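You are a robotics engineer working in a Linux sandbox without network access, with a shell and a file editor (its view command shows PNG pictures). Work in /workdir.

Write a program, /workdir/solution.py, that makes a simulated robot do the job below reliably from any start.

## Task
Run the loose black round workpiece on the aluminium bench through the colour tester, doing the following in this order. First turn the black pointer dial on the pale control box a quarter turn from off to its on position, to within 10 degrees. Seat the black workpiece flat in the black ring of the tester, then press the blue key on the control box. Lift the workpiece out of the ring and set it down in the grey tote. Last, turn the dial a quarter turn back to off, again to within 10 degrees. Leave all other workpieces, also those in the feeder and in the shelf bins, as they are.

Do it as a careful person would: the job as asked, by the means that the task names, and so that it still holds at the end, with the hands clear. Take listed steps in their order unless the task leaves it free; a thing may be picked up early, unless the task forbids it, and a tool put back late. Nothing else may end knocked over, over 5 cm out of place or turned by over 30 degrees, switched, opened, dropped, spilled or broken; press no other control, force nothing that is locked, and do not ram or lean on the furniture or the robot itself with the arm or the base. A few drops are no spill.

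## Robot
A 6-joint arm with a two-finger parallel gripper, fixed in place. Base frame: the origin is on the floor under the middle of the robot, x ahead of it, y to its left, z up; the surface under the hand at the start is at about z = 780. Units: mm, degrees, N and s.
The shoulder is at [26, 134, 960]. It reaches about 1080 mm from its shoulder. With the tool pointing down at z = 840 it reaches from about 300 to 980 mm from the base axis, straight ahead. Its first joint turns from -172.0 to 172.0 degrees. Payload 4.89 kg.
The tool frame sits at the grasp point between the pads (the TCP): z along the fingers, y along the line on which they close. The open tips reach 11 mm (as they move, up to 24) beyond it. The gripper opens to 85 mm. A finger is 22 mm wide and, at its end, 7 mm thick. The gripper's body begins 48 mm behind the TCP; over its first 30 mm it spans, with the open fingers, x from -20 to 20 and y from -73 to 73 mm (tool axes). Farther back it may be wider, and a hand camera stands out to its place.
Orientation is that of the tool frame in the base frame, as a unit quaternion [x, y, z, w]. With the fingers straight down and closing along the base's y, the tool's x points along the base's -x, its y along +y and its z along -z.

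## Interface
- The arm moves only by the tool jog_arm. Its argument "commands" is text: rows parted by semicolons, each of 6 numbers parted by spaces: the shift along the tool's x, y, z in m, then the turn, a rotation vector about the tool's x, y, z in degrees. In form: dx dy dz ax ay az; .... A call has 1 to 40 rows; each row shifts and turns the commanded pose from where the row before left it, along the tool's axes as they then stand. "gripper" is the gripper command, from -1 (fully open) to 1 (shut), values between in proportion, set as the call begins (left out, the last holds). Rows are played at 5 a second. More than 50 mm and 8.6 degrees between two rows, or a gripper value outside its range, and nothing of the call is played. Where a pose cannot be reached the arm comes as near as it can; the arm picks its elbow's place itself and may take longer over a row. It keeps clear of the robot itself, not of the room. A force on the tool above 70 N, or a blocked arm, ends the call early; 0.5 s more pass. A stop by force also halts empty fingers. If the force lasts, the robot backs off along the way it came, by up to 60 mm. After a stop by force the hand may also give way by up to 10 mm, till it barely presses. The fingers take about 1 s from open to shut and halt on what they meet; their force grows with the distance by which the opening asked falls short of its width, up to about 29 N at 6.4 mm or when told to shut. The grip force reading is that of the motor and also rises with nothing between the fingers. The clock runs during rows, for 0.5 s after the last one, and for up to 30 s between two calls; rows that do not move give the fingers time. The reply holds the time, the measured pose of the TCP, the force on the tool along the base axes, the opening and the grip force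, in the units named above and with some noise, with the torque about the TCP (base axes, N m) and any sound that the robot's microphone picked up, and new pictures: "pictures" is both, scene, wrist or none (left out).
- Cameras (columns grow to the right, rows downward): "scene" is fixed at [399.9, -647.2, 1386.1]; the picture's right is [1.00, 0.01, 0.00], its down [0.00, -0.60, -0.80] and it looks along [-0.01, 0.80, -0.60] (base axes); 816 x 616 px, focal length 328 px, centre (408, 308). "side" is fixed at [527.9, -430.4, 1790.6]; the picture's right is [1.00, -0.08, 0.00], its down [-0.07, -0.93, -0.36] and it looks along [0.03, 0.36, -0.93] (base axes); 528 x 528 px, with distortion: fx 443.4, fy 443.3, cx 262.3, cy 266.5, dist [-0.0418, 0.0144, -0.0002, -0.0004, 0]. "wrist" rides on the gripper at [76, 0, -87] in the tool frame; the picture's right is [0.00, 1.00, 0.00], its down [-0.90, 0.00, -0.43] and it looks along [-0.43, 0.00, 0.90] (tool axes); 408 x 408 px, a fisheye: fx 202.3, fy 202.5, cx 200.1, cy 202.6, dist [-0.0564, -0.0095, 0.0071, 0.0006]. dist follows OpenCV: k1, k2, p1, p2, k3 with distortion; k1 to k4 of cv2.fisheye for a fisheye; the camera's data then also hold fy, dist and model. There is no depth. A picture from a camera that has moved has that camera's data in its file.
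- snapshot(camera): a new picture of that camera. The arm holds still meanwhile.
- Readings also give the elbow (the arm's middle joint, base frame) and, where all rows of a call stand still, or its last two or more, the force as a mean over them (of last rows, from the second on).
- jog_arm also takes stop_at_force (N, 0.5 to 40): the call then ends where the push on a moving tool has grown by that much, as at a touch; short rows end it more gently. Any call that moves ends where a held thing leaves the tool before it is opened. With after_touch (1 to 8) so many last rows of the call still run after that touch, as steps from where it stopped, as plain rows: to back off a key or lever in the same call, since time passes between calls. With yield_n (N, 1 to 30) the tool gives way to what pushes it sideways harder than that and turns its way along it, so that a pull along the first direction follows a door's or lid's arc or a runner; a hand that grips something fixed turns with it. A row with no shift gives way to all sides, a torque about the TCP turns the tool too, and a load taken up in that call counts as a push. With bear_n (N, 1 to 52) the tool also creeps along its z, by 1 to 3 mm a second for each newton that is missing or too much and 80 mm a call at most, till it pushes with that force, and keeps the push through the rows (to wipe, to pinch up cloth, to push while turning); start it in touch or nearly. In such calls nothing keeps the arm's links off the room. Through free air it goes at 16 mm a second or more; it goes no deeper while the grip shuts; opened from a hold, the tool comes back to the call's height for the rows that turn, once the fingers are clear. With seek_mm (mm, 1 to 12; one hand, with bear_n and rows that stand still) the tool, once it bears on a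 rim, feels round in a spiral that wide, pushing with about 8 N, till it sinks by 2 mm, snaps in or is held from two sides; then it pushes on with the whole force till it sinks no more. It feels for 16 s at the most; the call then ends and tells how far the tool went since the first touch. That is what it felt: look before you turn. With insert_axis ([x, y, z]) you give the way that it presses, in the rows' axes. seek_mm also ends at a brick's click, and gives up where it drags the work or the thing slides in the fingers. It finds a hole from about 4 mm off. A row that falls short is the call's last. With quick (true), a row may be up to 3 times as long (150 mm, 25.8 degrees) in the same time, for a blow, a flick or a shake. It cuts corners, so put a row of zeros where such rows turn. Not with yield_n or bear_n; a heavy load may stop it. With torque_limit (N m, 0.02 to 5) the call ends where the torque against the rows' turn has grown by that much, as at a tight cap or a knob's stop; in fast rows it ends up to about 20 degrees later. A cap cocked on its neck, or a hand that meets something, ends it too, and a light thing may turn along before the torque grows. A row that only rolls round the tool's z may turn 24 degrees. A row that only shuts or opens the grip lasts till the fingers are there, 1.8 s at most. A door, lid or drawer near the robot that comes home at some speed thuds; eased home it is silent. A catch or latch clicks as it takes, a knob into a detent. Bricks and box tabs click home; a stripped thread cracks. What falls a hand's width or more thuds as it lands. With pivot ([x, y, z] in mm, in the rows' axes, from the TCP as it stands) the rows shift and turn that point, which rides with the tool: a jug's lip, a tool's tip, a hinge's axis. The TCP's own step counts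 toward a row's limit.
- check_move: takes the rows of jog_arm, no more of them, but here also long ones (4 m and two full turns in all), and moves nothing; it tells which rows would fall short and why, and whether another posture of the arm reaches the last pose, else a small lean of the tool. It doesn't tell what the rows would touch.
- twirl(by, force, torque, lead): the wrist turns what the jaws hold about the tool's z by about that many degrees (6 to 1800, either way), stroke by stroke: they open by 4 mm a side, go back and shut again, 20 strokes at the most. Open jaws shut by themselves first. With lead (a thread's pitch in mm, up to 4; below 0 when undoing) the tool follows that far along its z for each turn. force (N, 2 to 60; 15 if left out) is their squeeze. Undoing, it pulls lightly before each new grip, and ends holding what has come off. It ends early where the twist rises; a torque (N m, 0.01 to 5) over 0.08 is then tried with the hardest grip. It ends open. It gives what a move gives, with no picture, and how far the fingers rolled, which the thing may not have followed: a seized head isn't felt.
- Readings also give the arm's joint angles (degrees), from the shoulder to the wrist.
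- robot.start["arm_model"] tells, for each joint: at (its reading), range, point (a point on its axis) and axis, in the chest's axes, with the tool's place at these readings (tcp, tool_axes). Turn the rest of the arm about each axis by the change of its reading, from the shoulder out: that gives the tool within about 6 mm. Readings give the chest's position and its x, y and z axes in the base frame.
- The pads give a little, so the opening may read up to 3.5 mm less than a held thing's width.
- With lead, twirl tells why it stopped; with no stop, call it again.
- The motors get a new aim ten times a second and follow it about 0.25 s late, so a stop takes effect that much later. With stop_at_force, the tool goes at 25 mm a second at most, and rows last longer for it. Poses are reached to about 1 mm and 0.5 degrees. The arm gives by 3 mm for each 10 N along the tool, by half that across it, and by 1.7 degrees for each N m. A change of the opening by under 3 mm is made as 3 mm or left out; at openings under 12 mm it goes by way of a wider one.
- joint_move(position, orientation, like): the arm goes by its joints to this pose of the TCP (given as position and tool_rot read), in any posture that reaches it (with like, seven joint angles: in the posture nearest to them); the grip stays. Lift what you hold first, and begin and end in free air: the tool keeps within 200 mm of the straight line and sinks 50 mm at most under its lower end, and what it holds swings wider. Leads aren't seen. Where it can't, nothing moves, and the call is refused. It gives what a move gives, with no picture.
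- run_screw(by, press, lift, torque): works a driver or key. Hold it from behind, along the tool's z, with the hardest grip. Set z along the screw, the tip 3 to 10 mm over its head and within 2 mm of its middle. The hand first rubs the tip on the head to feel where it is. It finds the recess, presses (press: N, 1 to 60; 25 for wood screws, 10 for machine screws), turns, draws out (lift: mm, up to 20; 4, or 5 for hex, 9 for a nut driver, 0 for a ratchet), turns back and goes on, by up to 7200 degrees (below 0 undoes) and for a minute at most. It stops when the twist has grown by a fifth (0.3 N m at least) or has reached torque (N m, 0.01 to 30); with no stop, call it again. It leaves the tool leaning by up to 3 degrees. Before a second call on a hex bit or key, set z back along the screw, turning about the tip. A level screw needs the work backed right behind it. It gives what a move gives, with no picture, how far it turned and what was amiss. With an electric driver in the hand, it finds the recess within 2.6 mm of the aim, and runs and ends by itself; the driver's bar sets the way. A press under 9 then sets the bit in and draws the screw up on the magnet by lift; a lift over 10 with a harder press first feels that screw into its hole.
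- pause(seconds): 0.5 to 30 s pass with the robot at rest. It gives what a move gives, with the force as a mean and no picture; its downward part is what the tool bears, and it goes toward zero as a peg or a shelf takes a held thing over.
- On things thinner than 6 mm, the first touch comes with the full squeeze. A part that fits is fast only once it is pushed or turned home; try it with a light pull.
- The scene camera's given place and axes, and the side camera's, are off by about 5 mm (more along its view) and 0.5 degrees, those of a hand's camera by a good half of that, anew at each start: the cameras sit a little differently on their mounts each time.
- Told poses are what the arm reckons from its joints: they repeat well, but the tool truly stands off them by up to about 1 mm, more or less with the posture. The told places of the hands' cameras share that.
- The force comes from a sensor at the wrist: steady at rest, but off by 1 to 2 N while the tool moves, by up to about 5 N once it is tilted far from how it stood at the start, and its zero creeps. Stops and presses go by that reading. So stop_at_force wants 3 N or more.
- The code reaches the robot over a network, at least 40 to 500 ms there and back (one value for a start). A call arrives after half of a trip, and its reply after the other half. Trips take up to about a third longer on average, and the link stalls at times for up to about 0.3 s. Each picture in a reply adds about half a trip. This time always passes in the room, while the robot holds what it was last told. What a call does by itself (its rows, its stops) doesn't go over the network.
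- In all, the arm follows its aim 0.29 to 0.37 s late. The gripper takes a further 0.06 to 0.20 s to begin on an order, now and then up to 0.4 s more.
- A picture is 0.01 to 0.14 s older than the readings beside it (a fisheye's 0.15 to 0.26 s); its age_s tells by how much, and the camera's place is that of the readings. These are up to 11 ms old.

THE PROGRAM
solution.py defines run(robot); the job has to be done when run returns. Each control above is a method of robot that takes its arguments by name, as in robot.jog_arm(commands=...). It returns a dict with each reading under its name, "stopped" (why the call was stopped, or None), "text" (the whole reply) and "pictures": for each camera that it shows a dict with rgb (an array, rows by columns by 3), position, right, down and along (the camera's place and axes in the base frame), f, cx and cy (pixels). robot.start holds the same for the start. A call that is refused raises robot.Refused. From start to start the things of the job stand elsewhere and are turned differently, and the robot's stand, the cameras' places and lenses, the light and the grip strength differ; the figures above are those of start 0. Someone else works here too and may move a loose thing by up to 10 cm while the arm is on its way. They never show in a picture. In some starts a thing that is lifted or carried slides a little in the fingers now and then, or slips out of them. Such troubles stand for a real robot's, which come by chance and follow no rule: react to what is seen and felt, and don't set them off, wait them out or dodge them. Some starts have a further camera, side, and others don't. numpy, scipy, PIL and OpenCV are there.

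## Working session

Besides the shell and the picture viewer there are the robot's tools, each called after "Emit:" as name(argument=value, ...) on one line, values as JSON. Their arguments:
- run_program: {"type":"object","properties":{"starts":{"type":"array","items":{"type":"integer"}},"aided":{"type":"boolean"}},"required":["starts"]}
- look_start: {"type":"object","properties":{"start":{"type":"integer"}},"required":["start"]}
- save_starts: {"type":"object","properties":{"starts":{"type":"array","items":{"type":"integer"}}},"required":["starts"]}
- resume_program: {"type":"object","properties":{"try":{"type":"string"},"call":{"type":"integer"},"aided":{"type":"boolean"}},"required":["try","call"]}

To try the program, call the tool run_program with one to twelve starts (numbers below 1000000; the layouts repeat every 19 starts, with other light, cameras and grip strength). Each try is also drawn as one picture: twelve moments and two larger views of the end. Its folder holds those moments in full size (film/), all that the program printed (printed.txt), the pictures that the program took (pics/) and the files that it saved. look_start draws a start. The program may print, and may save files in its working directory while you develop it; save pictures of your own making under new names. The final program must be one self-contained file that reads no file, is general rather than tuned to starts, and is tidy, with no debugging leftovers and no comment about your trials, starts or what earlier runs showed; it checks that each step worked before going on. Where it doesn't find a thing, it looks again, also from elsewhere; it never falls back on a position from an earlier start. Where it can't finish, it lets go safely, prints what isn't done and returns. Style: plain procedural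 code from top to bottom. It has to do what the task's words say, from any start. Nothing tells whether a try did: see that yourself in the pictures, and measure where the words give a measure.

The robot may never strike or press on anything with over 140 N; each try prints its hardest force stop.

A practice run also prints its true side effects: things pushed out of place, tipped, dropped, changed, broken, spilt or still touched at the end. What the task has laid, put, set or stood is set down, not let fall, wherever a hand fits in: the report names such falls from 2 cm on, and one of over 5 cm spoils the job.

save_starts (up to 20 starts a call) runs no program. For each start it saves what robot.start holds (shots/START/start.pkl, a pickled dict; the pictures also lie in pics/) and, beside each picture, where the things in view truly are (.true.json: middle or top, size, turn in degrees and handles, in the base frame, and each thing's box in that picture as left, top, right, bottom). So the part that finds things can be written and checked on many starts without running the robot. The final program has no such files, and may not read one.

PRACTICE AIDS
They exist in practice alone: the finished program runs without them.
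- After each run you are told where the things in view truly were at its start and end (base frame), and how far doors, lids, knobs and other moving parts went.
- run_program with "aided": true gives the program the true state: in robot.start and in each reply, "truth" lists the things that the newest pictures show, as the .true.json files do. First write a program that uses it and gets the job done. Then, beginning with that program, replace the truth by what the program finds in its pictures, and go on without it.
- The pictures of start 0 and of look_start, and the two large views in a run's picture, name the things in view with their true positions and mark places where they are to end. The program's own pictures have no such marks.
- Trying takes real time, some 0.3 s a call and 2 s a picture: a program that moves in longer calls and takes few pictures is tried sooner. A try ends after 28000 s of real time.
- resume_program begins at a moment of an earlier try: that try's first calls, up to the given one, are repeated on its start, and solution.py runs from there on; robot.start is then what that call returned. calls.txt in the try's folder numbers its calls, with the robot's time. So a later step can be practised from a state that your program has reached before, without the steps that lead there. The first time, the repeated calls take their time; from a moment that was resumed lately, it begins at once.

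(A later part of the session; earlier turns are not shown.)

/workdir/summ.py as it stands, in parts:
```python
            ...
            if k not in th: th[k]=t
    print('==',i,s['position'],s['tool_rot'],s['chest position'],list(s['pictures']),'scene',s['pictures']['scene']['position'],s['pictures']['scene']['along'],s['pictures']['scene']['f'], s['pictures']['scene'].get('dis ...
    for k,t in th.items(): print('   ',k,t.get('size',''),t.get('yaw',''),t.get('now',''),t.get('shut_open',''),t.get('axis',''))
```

Emit:
run_program(starts=[0], aided=true)

```text
start 0: the program ran to its end; ended at 45 s after 40 calls; force stops 0; side effects: none; picture: runs/002_start0/film.png
truly, at the start (base frame, mm): main switch middle [822.0, -218.0, 845.0], turned to 0.0 degrees (shut 0.0, open 90.0); round workpiece middle [472.0, 202.0, 791.0], turned -81.0 degrees; tester nest top [825.0, -10.0, 790.0], turned -90.0 degrees; TEST key middle [820.0, -316.0, 837.0], slid to -0.0 (shut 0.0, open 2.0); crate top [404.0, -283.0, 784.0], turned 90.0 degrees; round workpiece middle [467.0, 70.0, 791.0], turned -90.0 degrees; marker cap middle [652.0, 110.0, 787.0], turned -83.0 degrees
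truly, at the end (base frame, mm): main switch middle [822.0, -218.0, 845.0], turned to 0.0 degrees (shut 0.0, open 90.0); round workpiece middle [472.0, 202.0, 791.0], turned -81.0 degrees; tester nest top [825.0, -10.0, 790.0], turned -90.0 degrees; TEST key middle [820.0, -316.0, 837.0], slid to -0.0 (shut 0.0, open 2.0); crate top [404.0, -283.0, 784.0], turned 90.0 degrees; grey tote middle [404.0, -283.0, 840.0], turned 90.0 degrees; marker cap middle [625.0, -269.0, 789.0], turned -93.0 degrees; marker cap middle [625.0, -231.0, 789.0], turned -87.0 degrees; sponge middle [670.0, -360.0, 796.0]; blue ink marker middle [678.0, -272.0, 787.0], turned -93.0 degrees; red ink marker middle [678.0, -228.0, 787.0], turned -87.0 degrees; pen test card middle [678.0, -70.0, 780.0], turned -88.0 degrees; FEED key middle [820.0, -275.0, 837.0], slid to -0.0 (shut 0.0, open 2.0); emergency stop button middle [825.0, -368.0, 859.0], slid to 0.0 (shut 0.0, open 6.0); round workpiece middle [467.0, 70.0, 791.0], turned -90.0 degrees
truly, parts that move: main switch turns from 0 (shut) to 90 (open) degrees: 0 at the start, 0 to 0 on the way, 0 at the end; TEST key slides from 0 (shut) to 2 (open) mm: -0 at the start, -0 to -0 on the way, -0 at the end; FEED key slides from 0 (shut) to 2 (open) mm: -0 at the start, -0 to -0 on the way, -0 at the end; emergency stop button slides from 0 (shut) to 6 (open) mm: 0 at the start, 0 to 0 on the way, 0 at the end; feeder pusher slides from 0 (shut) to 75 (open) mm: 0 at the start, 0 to 0 on the way, 0 at the end

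[ 822. -218.  900.] 0 -> [822.1, -218.3, 900.6] [ 0.11 -0.11 -0.34] F [-0.1, 0.5, 0.9] M [-0.08, -0.01, 0.02] w 85.1 0.0 t 7.4 None 
[ 862. -218.  900.] 0 -> [861.2, -217.8, 899.3] [ 0.   -0.11  0.23] F [-0.5, 0.4, 0.0] M [-0.06, -0.08, 0.01] w 85.1 0.1 t 8.6 None 
[ 752. -218.  880.] 0 -> [752.4, -218.3, 880.2] [ 0.    0.11 -0.34] F [0.0, 0.3, -0.1] M [-0.04, 0.02, 0.01] w 85.1 0.1 t 10.2 None 
[ 822. -218.  960.] 0 -> [821.8, -218.0, 960.1] [0.11 0.23 0.23] F [-0.1, 0.3, 0.4] M [-0.05, -0.02, 0.0] w 85.1 0.1 t 11.8 None 
[ 820. -316.  920.] 0 -> [819.9, -316.2, 920.6] [-0.46 -0.23  0.23] F [-0.5, 0.9, 0.1] M [-0.11, -0.05, 0.01] w 85.1 0.1 t 13.2 None 
[ 820. -316.  960.] 0 -> [820.6, -316.1, 959.6] [ 0.    0.23 -0.34] F [0.3, 0.6, -0.3] M [-0.08, 0.05, 0.0] w 85.1 0.1 t 14.4 None 
[825. -10. 960.] 0 -> [823.6, -10.7, 960.4] [ 0.   -0.34 -0.  ] F [0.1, 0.6, 0.3] M [-0.09, -0.01, 0.0] w 85.1 0.1 t 17.6 None 
[825. -10. 880.] 0 -> [825.0, -8.7, 879.9] [ 0.    0.11 -0.  ] F [-0.3, 0.6, 0.5] M [-0.06, -0.05, 0.02] w 85.1 0.0 t 19.8 None 
[735. -10. 840.] 0 -> [734.9, -11.1, 840.2] [ 0.    0.11 -0.  ] F [0.0, 0.6, 0.4] M [-0.08, 0.01, 0.01] w 85.1 0.2 t 21.4 None 
[ 735.  -10. 1000.] 0 -> [734.4, -9.7, 1000.7] [ 0.    0.11 -0.  ] F [0.1, 0.4, 0.0] M [-0.05, 0.01, 0.0] w 85.1 0.1 t 23.2 None 
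[ 825.  -10. 1000.] -90 -> [825.6, -9.3, 999.7] [-89.6   0.   -0. ] F [-0.1, 0.3, -0.1] M [-0.05, 0.0, 0.0] w 85.1 0.1 t 26.5 None 
[ 472.  202. 1000.] 0 -> [472.4, 202.9, 998.7] [-0.11 -0.34  0.23] F [0.5, 0.2, -0.2] M [-0.01, 0.07, 0.01] w 85.1 0.0 t 30.0 None 
[472. 202. 900.] 0 -> [472.1, 202.0, 900.3] [-0.23 -0.11 -0.46] F [0.3, 0.2, 0.0] M [-0.02, 0.04, 0.02] w 85.1 0.1 t 31.5 None 
[472. 202. 840.] 0 -> [471.2, 201.9, 839.8] [0.34 0.23 0.34] F [0.5, 0.2, 0.3] M [-0.02, 0.07, 0.02] w 85.1 0.1 t 32.9 None 
[ 472.  202. 1100.] 0 -> [472.3, 202.0, 1100.1] [-0.23  0.12 -0.23] F [-0.1, 1.0, -0.2] M [-0.13, -0.02, -0.01] w 85.1 0.1 t 35.0 None 
[ 454. -283. 1050.] 0 -> [454.2, -282.7, 1048.9] [-0.11 -0.11  0.34] F [0.0, 0.4, 0.1] M [-0.05, 0.01, 0.01] w 85.1 0.1 t 38.1 None 
[ 454. -283. 1050.] 0 -> [454.1, -282.9, 1049.5] [-0.11 -0.11 -0.34] F [0.4, 0.4, 0.1] M [-0.06, 0.06, 0.0] w 42.5 0.1 t 40.3 None 
[ 454. -283. 1050.] 0 -> [454.1, -282.8, 1050.4] [ 0.   -0.11  0.23] F [-0.2, 0.3, -0.5] M [-0.05, -0.02, 0.0] w 21.5 0.1 t 42.5 None 
[ 454. -283. 1050.] 0 -> [454.2, -282.8, 1049.6] [ 0.   -0.11  0.23] F [-0.5, 0.3, -0.2] M [-0.06, -0.07, 0.01] w 0.0 23.1 t 44.7 None
```

```bash
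cd /workdir; ls runs/002_start0 runs/002_start0/*/; head -c 5000 runs/002_start0/printed.txt; head -5 runs/002_start0/calls.txt; cat > dev/mont.py <<'E'
import pickle,sys,cv2,numpy as np
def mont(ims,cols,path):
    ims=list(ims)
    h=max(i.shape[0] for i in ims);w=max(i.shape[1] for i in ims)
    ims=[cv2.copyMakeBorder(i,0,h-i.shape[0],0,w-i.shape[1],cv2.BORDER_CONSTANT) for i in ims]
    while len(ims)%cols: ims.append(np.zeros_like(ims[0]))
    cv2.imwrite(path,np.vstack([np.hstack(ims[k:k+cols]) for k in range(0,len(ims),cols)])[...,::-1])
def lab(im,t):
    im=np.ascontiguousarray(im).copy();cv2.putText(im,str(t),(3,14),0,0.5,(255,255,0),1);return im
if __name__=='__main__':
    L=pickle.load(open(sys.argv[1],'rb'))
    ims=[lab(r['pictures']['wrist']['rgb'],t) for t,r in L if 'wrist' in r['pictures']]
    mont(ims,4,'v/m.png')
E
python3 dev/mont.py runs/002_start0/log.pkl
```

```text
runs/002_start0:
calls.txt
film
film.png
log.pkl
pics
printed.txt
solution.py

runs/002_start0/film/:
00_0s.png
01_6s.png
02_12s.png
03_12s.png
04_18s.png
05_23s.png
06_27s.png
07_33s.png
08_38s.png
09_38s.png
10_45s.png
11_45s.png

runs/002_start0/pics/:
000_scene.json
000_scene.png
000_side.json
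000_side.png
000_wrist.json
000_wrist.png
002_wrist.json
002_wrist.png
004_wrist.json
004_wrist.png
007_wrist.json
007_wrist.png
009_wrist.json
009_wrist.png
011_wrist.json
011_wrist.png
013_wrist.json
013_wrist.png
017_wrist.json
017_wrist.png
021_wrist.json
021_wrist.png
023_wrist.json
023_wrist.png
025_wrist.json
025_wrist.png
029_wrist.json
029_wrist.png
030_scene.json
030_scene.png
033_wrist.json
033_wrist.png
036_wrist.json
036_wrist.png
040_wrist.json
040_wrist.png
042_wrist.json
042_wrist.png
044_wrist.json
044_wrist.png
047_wrist.json
047_wrist.png
[{'name': 'main switch', 'centre': [822.0, -218.0, 845.0], 'handles': [[822.0, -218.0, 851.0]], 'moves': 'turns', 'axis': [0.0, 0.0, -1.0], 'pivot': [822.0, -218.0, 835.0], 'now': 0.0, 'shut_open': [0.0, 90.0]}, {'name': 'round workpiece', 'centre': [472.0, 202.0, 791.0], 'size': [40.0, 40.0, 22.0], 'yaw': -81.0, 'tilt': 0, 'foot_top_z': [780.0, 802.0]}, {'name': 'tester nest', 'top': [825.0, -10.0, 790.0], 'size': [44.0, 44.0], 'yaw': -90.0}, {'name': 'TEST key', 'centre': [820.0, -316.0, 837.0], 'handles': [[820.0, -316.0, 838.0]], 'moves': 'slides', 'axis': [0.0, 0.0, -1.0], 'now': -0.0, 'shut_open': [0.0, 2.0]}, {'name': 'crate', 'top': [404.0, -283.0, 784.0], 'size': [265.0, 165.0], 'yaw': 90.0}, {'name': 'round workpiece', 'centre': [467.0, 70.0, 791.0], 'size': [40.0, 40.0, 22.0], 'yaw': -90.0, 'tilt': 0, 'foot_top_z': [780.0, 802.0]}, {'name': 'marker cap', 'centre': [652.0, 110.0, 787.0], 'size': [15.0, 17.0, 46.0], 'yaw': -83.0, 'tilt': 90, 'foot_top_z': [780.0, 795.0]}]
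[ 700 -150 1100] 0 -> [699.2, -150.1, 1099.9] [ 0.   -0.11 -0.  ] F [-0.7, 0.3, 0.2] M [-0.04, -0.09, 0.01] w 85.1 0.0 t 3.1 None 
dict_keys(['stopped', 'text', 'taken', 'truth', 'pictures'])
taken
[ 822. -218. 1000.] 0 -> [822.0, -218.8, 1000.0] [-0.    0.11  0.11] F [0.1, 0.5, 0.5] M [-0.08, 0.02, 0.0] w 85.1 0.0 t 4.9 None 
[ 822. -218.  940.] 0 -> [822.5, -217.5, 939.7] [0.11 0.11 0.11] F [-0.2, 0.4, 0.6] M [-0.05, -0.03, 0.02] w 85.1 0.0 t 6.2 None 
[ 822. -218.  900.] 0 -> [822.1, -218.3, 900.6] [ 0.11 -0.11 -0.34] F [-0.1, 0.5, 0.9] M [-0.08, -0.01, 0.02] w 85.1 0.0 t 7.4 None 
[ 862. -218.  900.] 0 -> [861.2, -217.8, 899.3] [ 0.   -0.11  0.23] F [-0.5, 0.4, 0.0] M [-0.06, -0.08, 0.01] w 85.1 0.1 t 8.6 None 
[ 752. -218.  880.] 0 -> [752.4, -218.3, 880.2] [ 0.    0.11 -0.34] F [0.0, 0.3, -0.1] M [-0.04, 0.02, 0.01] w 85.1 0.1 t 10.2 None 
[ 822. -218.  960.] 0 -> [821.8, -218.0, 960.1] [0.11 0.23 0.23] F [-0.1, 0.3, 0.4] M [-0.05, -0.02, 0.0] w 85.1 0.1 t 11.8 None 
[ 820. -316.  920.] 0 -> [819.9, -316.2, 920.6] [-0.46 -0.23  0.23] F [-0.5, 0.9, 0.1] M [-0.11, -0.05, 0.01] w 85.1 0.1 t 13.2 None 
[ 820. -316.  960.] 0 -> [820.6, -316.1, 959.6] [ 0.    0.23 -0.34] F [0.3, 0.6, -0.3] M [-0.08, 0.05, 0.0] w 85.1 0.1 t 14.4 None 
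[825. -10. 960.] 0 -> [823.6, -10.7, 960.4] [ 0.   -0.34 -0.  ] F [0.1, 0.6, 0.3] M [-0.09, -0.01, 0.0] w 85.1 0.1 t 17.6 None 
[825. -10. 880.] 0 -> [825.0, -8.7, 879.9] [ 0.    0.11 -0.  ] F [-0.3, 0.6, 0.5] M [-0.06, -0.05, 0.02] w 85.1 0.0 t 19.8 None 
[735. -10. 840.] 0 -> [734.9, -11.1, 840.2] [ 0.    0.11 -0.  ] F [0.0, 0.6, 0.4] M [-0.08, 0.01, 0.01] w 85.1 0.2 t 21.4 None 
[ 735.  -10. 1000.] 0 -> [734.4, -9.7, 1000.7] [ 0.    0.11 -0.  ] F [0.1, 0.4, 0.0] M [-0.05, 0.01, 0.0] w 85.1 0.1 t 23.2 None 
[ 825.  -10. 1000.] -90 -> [825.6, -9.3, 999.7] [-89.6   0.   -0. ] F [-0.1, 0.3, -0.1] M [-0.05, 0.0, 0.0] w 85.1 0.1 t 26.5 None 
[ 472.  202. 1000.] 0 -> [472.4, 202.9, 998.7] [-0.11 -0.34  0.23] F [0.5, 0.2, -0.2] M [-0.01, 0.07, 0.01] w 85.1 0.0 t 30.0 None 
[472. 202. 900.] 0 -> [472.1, 202.0, 900.3] [-0.23 -0.11 -0.46] F [0.3, 0.2, 0.0] M [-0.02, 0.04, 0.02] w 85.1 0.1 t 31.5 None 
[472. 202. 840.] 0 -> [471.2, 201.9, 839.8] [0.34 0.23 0.34] F [0.5, 0.2, 0.3] M [-0.02, 0.07, 0.02] w 85.1 0.1 t 32.9 None 
[ 472.  202. 1100.] 0 -> [472.3, 202.0, 1100.1] [-0.23  0.12 -0.23] F [-0.1, 1.0, -0.2] M [-0.13, -0.02, -0.01] w 85.1 0.1 t 35.0 None 
[ 454. -283. 1050.] 0 -> [454.2, -282.7, 1048.9] [-0.11 -0.11  0.34] F [0.0, 0.4, 0.1] M [-0.05, 0.01, 0.01] w 85.1 0.1 t 38.1 None 
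[ 454. -283. 1050.] 0 -> [454.1, -282.9, 1049.5] [-0.11 -0.11 -0.34] F [0.4, 0.4, 0.1] M [-0.06, 0.06, 0.0] w 42.5 0.1 t 40.3 None 
[ 454. -283. 1050.] 0 -> [454.1, -282.8, 1050.4] [ 0.   -0.11  0.23] F [-0.2, 0.3, -0.5] M [-0.05, -0.02, 0.0] w 21.5 0.1 t 42.5 None 
[ 454. -283. 1050.] 0 -> [454.2, -282.8, 1049.6] [ 0.   -0.11  0.23] F [-0.5, 0.3, -0.2] M [-0.06, -0.07, 0.01] w 0.0 23.1 t 44.7 None 
1 3.1 s jog_arm
2 3.2 s snapshot
3 4.9 s jog_arm
4 4.9 s snapshot
5 6.2 s jog_arm
```

View /workdir/v/m.png

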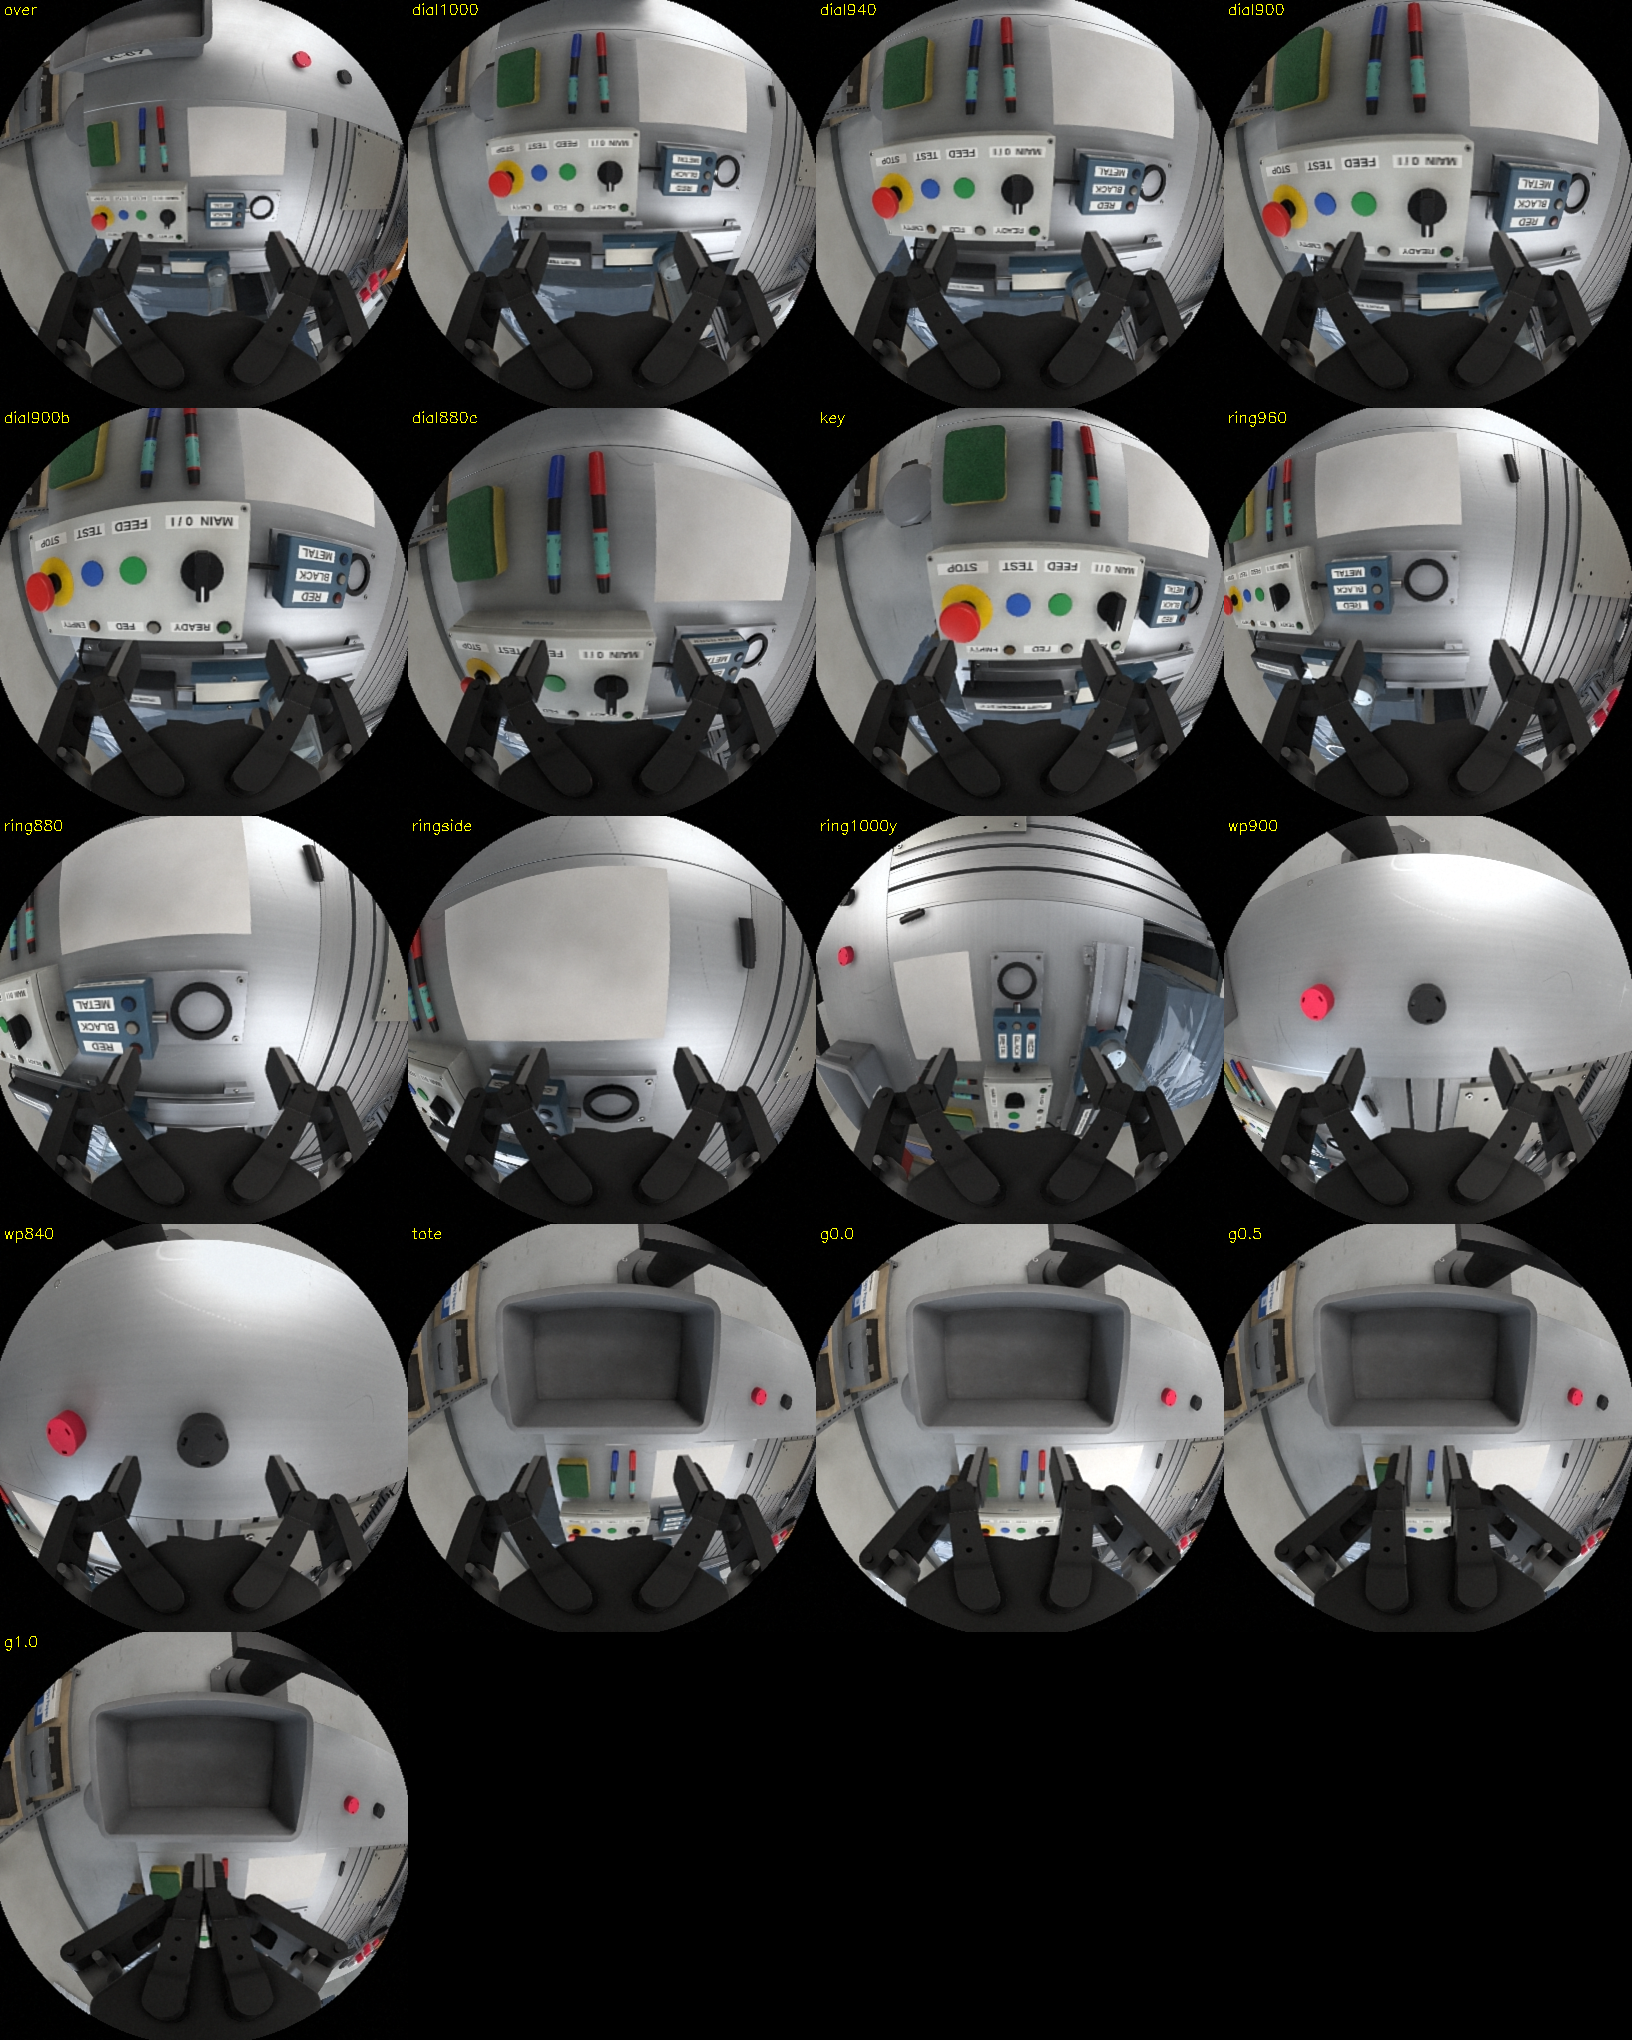

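```bash
cd /workdir; cat > dev/cam.py <<'E'
import numpy as np, cv2
def project(cam, P):
    d = np.asarray(P, float) - cam['position']
    x, y, z = d @ cam['right'], d @ cam['down'], d @ cam['along']
    k = cam.get('dist')
    if cam.get('model') == 'fisheye':
        r = np.maximum(np.hypot(x, y), 1e-9); t = np.arctan2(r, z); t2 = t * t
        s = t * (1 + t2 * (k[0] + t2 * (k[1] + t2 * (k[2] + t2 * k[3])))) / r
        a, b = x * s, y * s
    else:
        z = np.maximum(z, 1e-3); a, b = x / z, y / z
        if k is not None:
            r2 = a*a+b*b; g = 1 + r2*(k[0]+r2*(k[1]+r2*k[4]))
            a, b = a*g+2*k[2]*a*b+k[3]*(r2+2*a*a), b*g+k[2]*(r2+2*b*b)+2*k[3]*a*b
    return np.stack([cam['cx'] + cam['f'] * a, cam['cy'] + cam.get('fy', cam['f']) * b], -1)
def ortho(cam, c, z, half, res, off=0.):
    g = np.arange(-half, half + 1e-6, res)
    X, Y = np.meshgrid(c[0] + g, c[1] + g, indexing='ij')
    uv = project(cam, np.stack([X, Y, np.full_like(X, z)], -1)).astype(np.float32) + off
    return cv2.remap(cam['rgb'], uv[..., 0], uv[..., 1], cv2.INTER_CUBIC)
E
cat > /tmp/a.py <<'E'
import sys;sys.path.insert(0,'dev')
from cam import *;from mont import *
L=dict(pickle.load(open('runs/002_start0/log.pkl','rb')))
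def o(t,c,z,h=40):
    im=ortho(L[t]['pictures']['wrist'],c,z,h,h/200)
    im=(255*(im/255.)**0.6).astype(np.uint8)
    for k in range(0,401,50):
        im[k,::4]=(255,255,0);im[::4,k]=(255,255,0)
    return lab(im,f'{t} z{z}')
mont([o('dial900b',(822,-218),835),o('dial900b',(822,-218),855),o('dial880c',(822,-218),835),o('key',(822,-218),835),
o('ring880',(825,-10),790),o('ringside',(825,-10),790),o('ring1000y',(825,-10),790),o('ring960',(825,-10),790),
o('wp840',(472,202),802),o('wp840',(467,70),802),o('wp900',(472,202),802),o('key',(820,-316),838)],4,'v/m.png')
E
python3 /tmp/a.py
```

```text
(no output)
```

View /workdir/v/m.png

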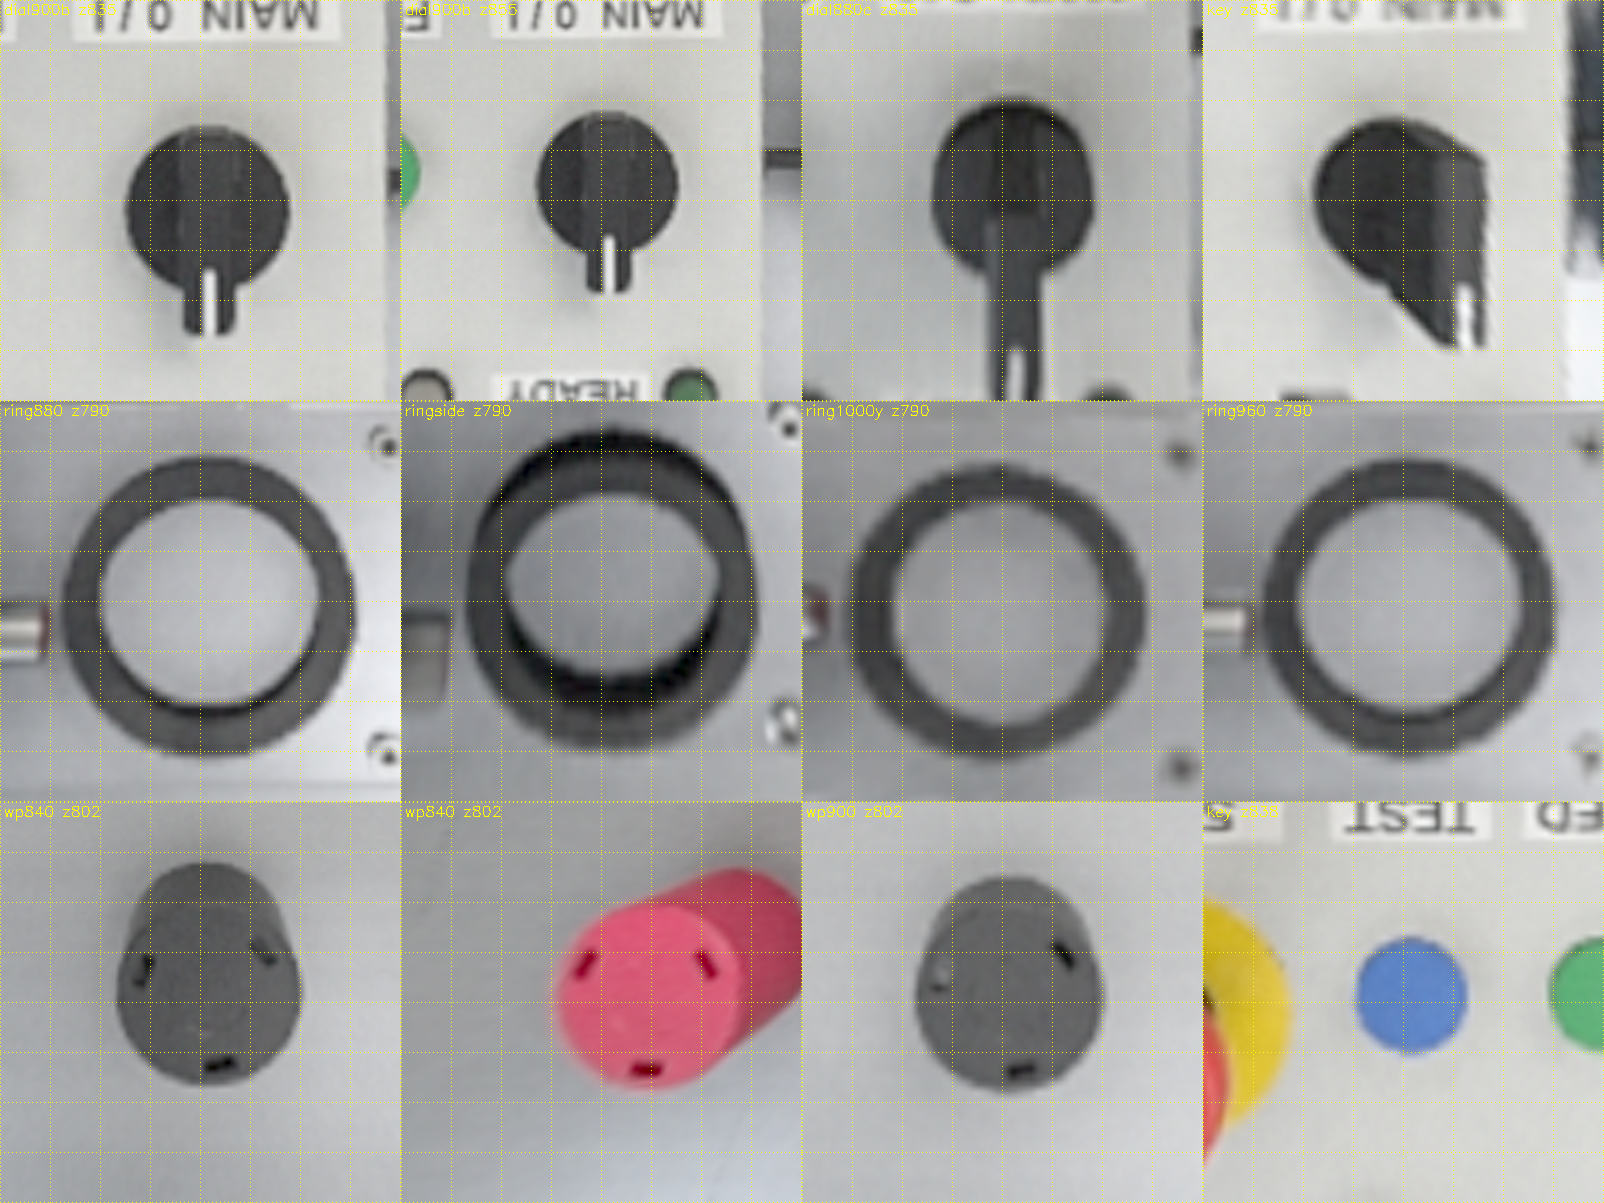

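```bash
cd /workdir; cat > dev/base.py <<'E'
import pickle
import numpy as np, cv2
from scipy.spatial.transform import Rotation

def down(yaw):
    return Rotation.from_euler('z', yaw, degrees=True).as_matrix() @ np.diag([-1., 1., -1.])

def pose(r):
    return np.array(r['position'], float), Rotation.from_quat(r['tool_rot']).as_matrix()

def rows_to(p0, R0, p1, R1, step=45., turn=8.):
    rv = Rotation.from_matrix(R0.T @ R1).as_rotvec()
    n = int(max(1, np.ceil(np.linalg.norm(p1 - p0) / step), np.ceil(np.degrees(np.linalg.norm(rv)) / turn)))
    rows = []
    for i in range(n):
        Ri = R0 @ Rotation.from_rotvec(rv * i / n).as_matrix()
        rows.append(np.r_[Ri.T @ (p1 - p0) / n / 1000, np.degrees(rv) / n])
    return rows

def text(rows):
    return '; '.join(' '.join('%.6f' % v for v in r) for r in rows)

def G(w): return float(np.clip(1 - 2 * w / 85., -1, 1))

class Dev:
    def __init__(s, robot):
        s.robot = robot; s.r = robot.start; s.log = []; s.truth = {}
        s.note(s.r); s.c = pose(s.r)
    def note(s, r):
        for t in r.get('truth', []) or []:
            s.truth.setdefault(t['name'], t)
    def go(s, p, yaw, step=45., R=None, tail=1, turn=8., **kw):
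        p0, R0 = s.c
        R1 = down(yaw) if R is None else R
        rows = rows_to(p0, R0, np.array(p, float), R1, step, turn) + [np.zeros(6)] * tail
        s.r = s.robot.jog_arm(commands=text(rows), **kw)
        s.c = (np.array(p, float), R1)
        if s.r['stopped']: s.c = pose(s.r)
        s.show(np.round(p, 1), yaw)
        return s.r
    def still(s, n=3, **kw):
        s.r = s.robot.jog_arm(commands=text([np.zeros(6)] * n), **kw); s.show('still', kw); return s.r
    def show(s, *a):
        r = s.r
        print(*a, '->', r['position'], np.round(Rotation.from_matrix(pose(r)[1] @ down(0).T).as_euler('zyx', degrees=True), 2), 'F', r['ft_force'], 'M', r['moment'], 'w', r['grip_width'], r['grip_force'], 't', r['clock'], r['stopped'], {k: v for k, v in r.items() if k not in s.robot.start and k not in ('truth',)})
    def snap(s, tag, cam='wrist'):
        r = s.robot.snapshot(camera=cam)
        r['reading'] = {k: v for k, v in s.r.items() if k != 'pictures'}
        s.log.append((tag, r)); s.note(r)
        for t in r.get('truth', []):
            if t['name'] in ('main switch', 'TEST key'): print('      ', tag, t['name'], t['now'])
            if t['name'] in ('round workpiece',): print('      ', tag, t['centre'], t['tilt'])
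        return r
    def save(s):
        pickle.dump(s.log, open('log.pkl', 'wb'))
E
cat > dev/e2.py <<'E'
def run(robot):
    d = Dev(robot)
    T = d.truth
    dial = np.array(T['main switch']['centre']); ring = np.array(T['tester nest']['top']); key = np.array(T['TEST key']['centre'])
    wp = np.array(T['round workpiece']['centre']); tote = np.array(T['crate']['top'])
    X = lambda p, z: [p[0], p[1], z]
    d.go(X(dial, 1000), 0, gripper=G(22))
    d.go(X(dial, 890), 0); d.snap('pre')
    r = d.go(X(dial, 850), 0, step=4, stop_at_force=5); print(r['text'])
    d.still()
    z = d.r['position'][2] + 3
    d.go(X(dial, z), 0); d.snap('low')
    d.still(1, gripper=1.); d.still(); d.snap('gripped')
    for y in (-10, -20, -30, -45, -60, -75, -85, -90):
        r = d.go(X(dial, z), y, turn=4, torque_limit=0.8); d.snap(f'y{y}')
    print(r['text'])
    d.still(1, gripper=G(25)); d.still()
    d.go(X(dial, 920), -90, gripper=G(25)); d.still(1, gripper=-1.); d.snap('on'); d.snap('on', 'scene')
    d.go(X(dial, 1000), -90)
    d.go(X(wp, 1000), -90)
    d.go(X(wp, 860), -90, gripper=G(60)); d.snap('wp')
    d.go(X(wp, 811), -90, step=15); d.snap('wplow'); d.snap('wplow', 'scene'); d.snap('wplow', 'side')
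    d.still(1, gripper=1.); d.still(); d.snap('wpgrip')
    d.go(X(wp, 880), -90); d.snap('held')
    d.go(X(ring, 880), -90); d.snap('overring')
    d.go(X(ring, 835), -90); d.snap('overring2')
    r = d.go(X(ring, 805), -90, step=2, stop_at_force=5); print(r['text']); d.still(); d.snap('seated')
    zs = d.r['position'][2]
    d.still(1, gripper=G(58)); d.still(); d.snap('open')
    d.go(X(ring, 900), -90); d.snap('above')
    d.go(X(ring, 950), -90)
    d.go(X(key, 950), -90, gripper=1.); d.snap('overkey')
    d.go(X(key, 875), -90); d.snap('overkey2')
    r = d.go(X(key, 855), -90, step=1, stop_at_force=3); print(r['text']); d.still(); d.snap('touch')
    for k in range(5):
        d.go(d.c[0] - [0, 0, 1.], -90, tail=2); d.snap(f'press{k}'); 
    d.snap('press', 'side')
    d.go(X(key, 950), -90); d.snap('pressed', 'side')
    d.go(X(ring, 950), -90, gripper=G(58)); d.snap('lamp')
    d.go(X(ring, 860), -90); d.snap('lamp2')
    d.go(X(ring, zs), -90, step=15)
    d.still(1, gripper=1.); d.still(); d.snap('regrip')
    d.go(X(ring, 960), -90, step=20); d.snap('lifted')
    d.go(X(tote, 960), -90); d.snap('overtote')
    d.go(X(tote, 840), -90, step=20); d.snap('intote'); d.snap('intote', 'scene'); d.snap('intote', 'side')
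    r = d.go(X(tote, 805), -90, step=2, stop_at_force=5); d.still()
    d.still(1, gripper=G(55)); d.still(); d.snap('tote open')
    d.go(X(tote, 1000), -90); d.snap('tote after')
    d.go(X(dial, 1000), -90, gripper=G(22))
    d.go(X(dial, 890), -90); d.snap('pre2')
    d.go(X(dial, z), -90, step=8)
    d.still(1, gripper=1.); d.still()
    r = d.go(X(dial, z), 0, turn=4, torque_limit=0.8); print(r['text']); d.snap('off')
    r = d.go(X(dial, z), 6, turn=1, torque_limit=0.4); print(r['text']); d.snap('off2')
    d.still(1, gripper=G(25)); d.still()
    d.go(X(dial, 1000), 0); d.snap('end')
    d.save()
E
cat dev/base.py dev/e2.py > solution.py
```

```text
(no output)
```

Emit:
run_program(starts=[0], aided=true)

```text
start 0: the program ran to its end; ended at 120 s after 115 calls; force stops 0; side effects: none; picture: runs/003_start0/film.png
truly, at the start (base frame, mm): main switch middle [822.0, -218.0, 845.0], turned to 0.0 degrees (shut 0.0, open 90.0); round workpiece middle [472.0, 202.0, 791.0], turned -81.0 degrees; tester nest top [825.0, -10.0, 790.0], turned -90.0 degrees; TEST key middle [820.0, -316.0, 837.0], slid to -0.0 (shut 0.0, open 2.0); crate top [404.0, -283.0, 784.0], turned 90.0 degrees; round workpiece middle [467.0, 70.0, 791.0], turned -90.0 degrees; marker cap middle [652.0, 110.0, 787.0], turned -83.0 degrees
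truly, at the end (base frame, mm): main switch middle [822.0, -218.0, 845.0], turned to -0.0 degrees (shut 0.0, open 90.0); round workpiece middle [403.0, -284.0, 795.0], turned -79.0 degrees; tester nest top [825.0, -10.0, 790.0], turned -90.0 degrees; TEST key middle [820.0, -316.0, 837.0], slid to -0.0 (shut 0.0, open 2.0); crate top [404.0, -283.0, 784.0], turned 90.0 degrees; FEED key middle [820.0, -275.0, 837.0], slid to -0.0 (shut 0.0, open 2.0); emergency stop button middle [825.0, -368.0, 859.0], slid to 0.0 (shut 0.0, open 6.0); round workpiece middle [980.0, -110.0, 856.0], turned -10.0 degrees; feeder pusher middle [980.0, -187.0, 812.0], slid to 0.0 (shut 0.0, open 75.0); round workpiece middle [980.0, -110.0, 834.0], turned -50.0 degrees; red ink marker middle [678.0, -228.0, 787.0], turned -87.0 degrees; blue ink marker middle [678.0, -272.0, 787.0], turned -93.0 degrees; marker cap middle [625.0, -231.0, 789.0], turned -87.0 degrees; sponge middle [670.0, -360.0, 796.0]; marker cap middle [625.0, -269.0, 789.0], turned -93.0 degrees; pen test card middle [678.0, -70.0, 780.0], turned -88.0 degrees
truly, parts that move: main switch turns from 0 (shut) to 90 (open) degrees: 0 at the start, 0 to 90 on the way, -0 at the end; TEST key slides from 0 (shut) to 2 (open) mm: -0 at the start, -0 to 1.5 on the way, -0 at the end; FEED key slides from 0 (shut) to 2 (open) mm: -0 at the start, -0 to -0 on the way, -0 at the end; emergency stop button slides from 0 (shut) to 6 (open) mm: 0 at the start, 0 to 0 on the way, 0 at the end; feeder pusher slides from 0 (shut) to 75 (open) mm: 0 at the start, 0 to 0 on the way, 0 at the end
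rd': 'click'}
clock: 114.5
position: [822.4, -218.1, 868.5]
tool_rot: [0.001, 1.0, 0.001, 0.0]
ft_force: [-0.1, 0.5, 1.1]
moment: [-0.02, 0.3, 0.02]
grip_width: 10.0
grip_force: 28.7
joint angles: [-25.7, 47.6, 0.0, 62.7, 110.2, 89.9, -25.6]
elbow: [346.0, -130.0, 1246.0]
joints allow a turn about the tool's z of: [200.0, -150.0]
chest position: [0.0, 0.1, 959.9]
chest axes: [[1.0, 0.0, 0.0], [0.0, 1.0, 0.0], [0.0, 0.0, 1.0]]
heard: click
       off main switch 0.1
       off [403.0, -284.0, 795.0] 0
       off TEST key -0.0
       off [980.0, -110.0, 856.0] 0
       off [980.0, -110.0, 834.0] 0
[ 822.  -218.   867.8] 6 -> [822.4, -218.1, 868.5] [0.11 0.   0.11] F [-0.4, 0.2, 0.7] M [-0.01, -0.04, -0.03] w 10.0 29.4 t 115.8 stopped in row 3: the torque grew by the amount asked; the commanded pose is now the measured one {"joints allow a turn about the tool's z of": [200.0, -150.0], 'stopped in row 3': 'the torque grew by the amount asked; the commanded pose is now the measured one'}
clock: 115.8
position: [822.4, -218.1, 868.5]
tool_rot: [-0.001, 1.0, 0.001, 0.0]
ft_force: [-0.4, 0.2, 0.7]
moment: [-0.01, -0.04, -0.03]
grip_width: 10.0
grip_force: 29.4
joint angles: [-25.7, 47.6, 0.0, 62.7, 110.3, 89.9, -25.9]
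elbow: [346.0, -130.0, 1246.0]
joints allow a turn about the tool's z of: [200.0, -150.0]
chest position: [0.0, 0.1, 959.9]
chest axes: [[1.0, 0.0, 0.0], [0.0, 1.0, 0.0], [0.0, 0.0, 1.0]]
stopped in row 3: the torque grew by the amount asked; the commanded pose is now the measured one
       off2 main switch -0.0
       off2 [403.0, -284.0, 795.0] 0
       off2 TEST key -0.0
       off2 [980.0, -110.0, 856.0] 0
       off2 [980.0, -110.0, 834.0] 0
still {'gripper': 0.4117647058823529} -> [822.4, -218.1, 868.5] [0.11 0.   0.11] F [-0.8, 0.2, 0.7] M [-0.01, -0.11, 0.02] w 24.8 0.0 t 117.2 None {'mean force': [-0.59, 0.24, 0.61], "joints allow a turn about the tool's z of": [200.0, -150.0]}
still {} -> [822.4, -218.1, 868.5] [0.11 0.   0.11] F [-0.5, 0.2, 0.8] M [-0.01, -0.06, 0.02] w 24.8 0.0 t 118.5 None {'mean force': [-0.6, 0.25, 0.64], "joints allow a turn about the tool's z of": [200.0, -150.0]}
[ 822. -218. 1000.] 0 -> [821.8, -218.4, 1000.0] [0.11 0.   0.11] F [-0.2, -0.2, -0.3] M [0.05, -0.02, -0.01] w 24.8 0.1 t 119.9 None {"joints allow a turn about the tool's z of": [200.0, -150.0]}
       end main switch -0.0
       end [403.0, -284.0, 795.0] 0
       end TEST key -0.0
       end [980.0, -110.0, 856.0] 0
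       end [980.0, -110.0, 834.0] 0
```

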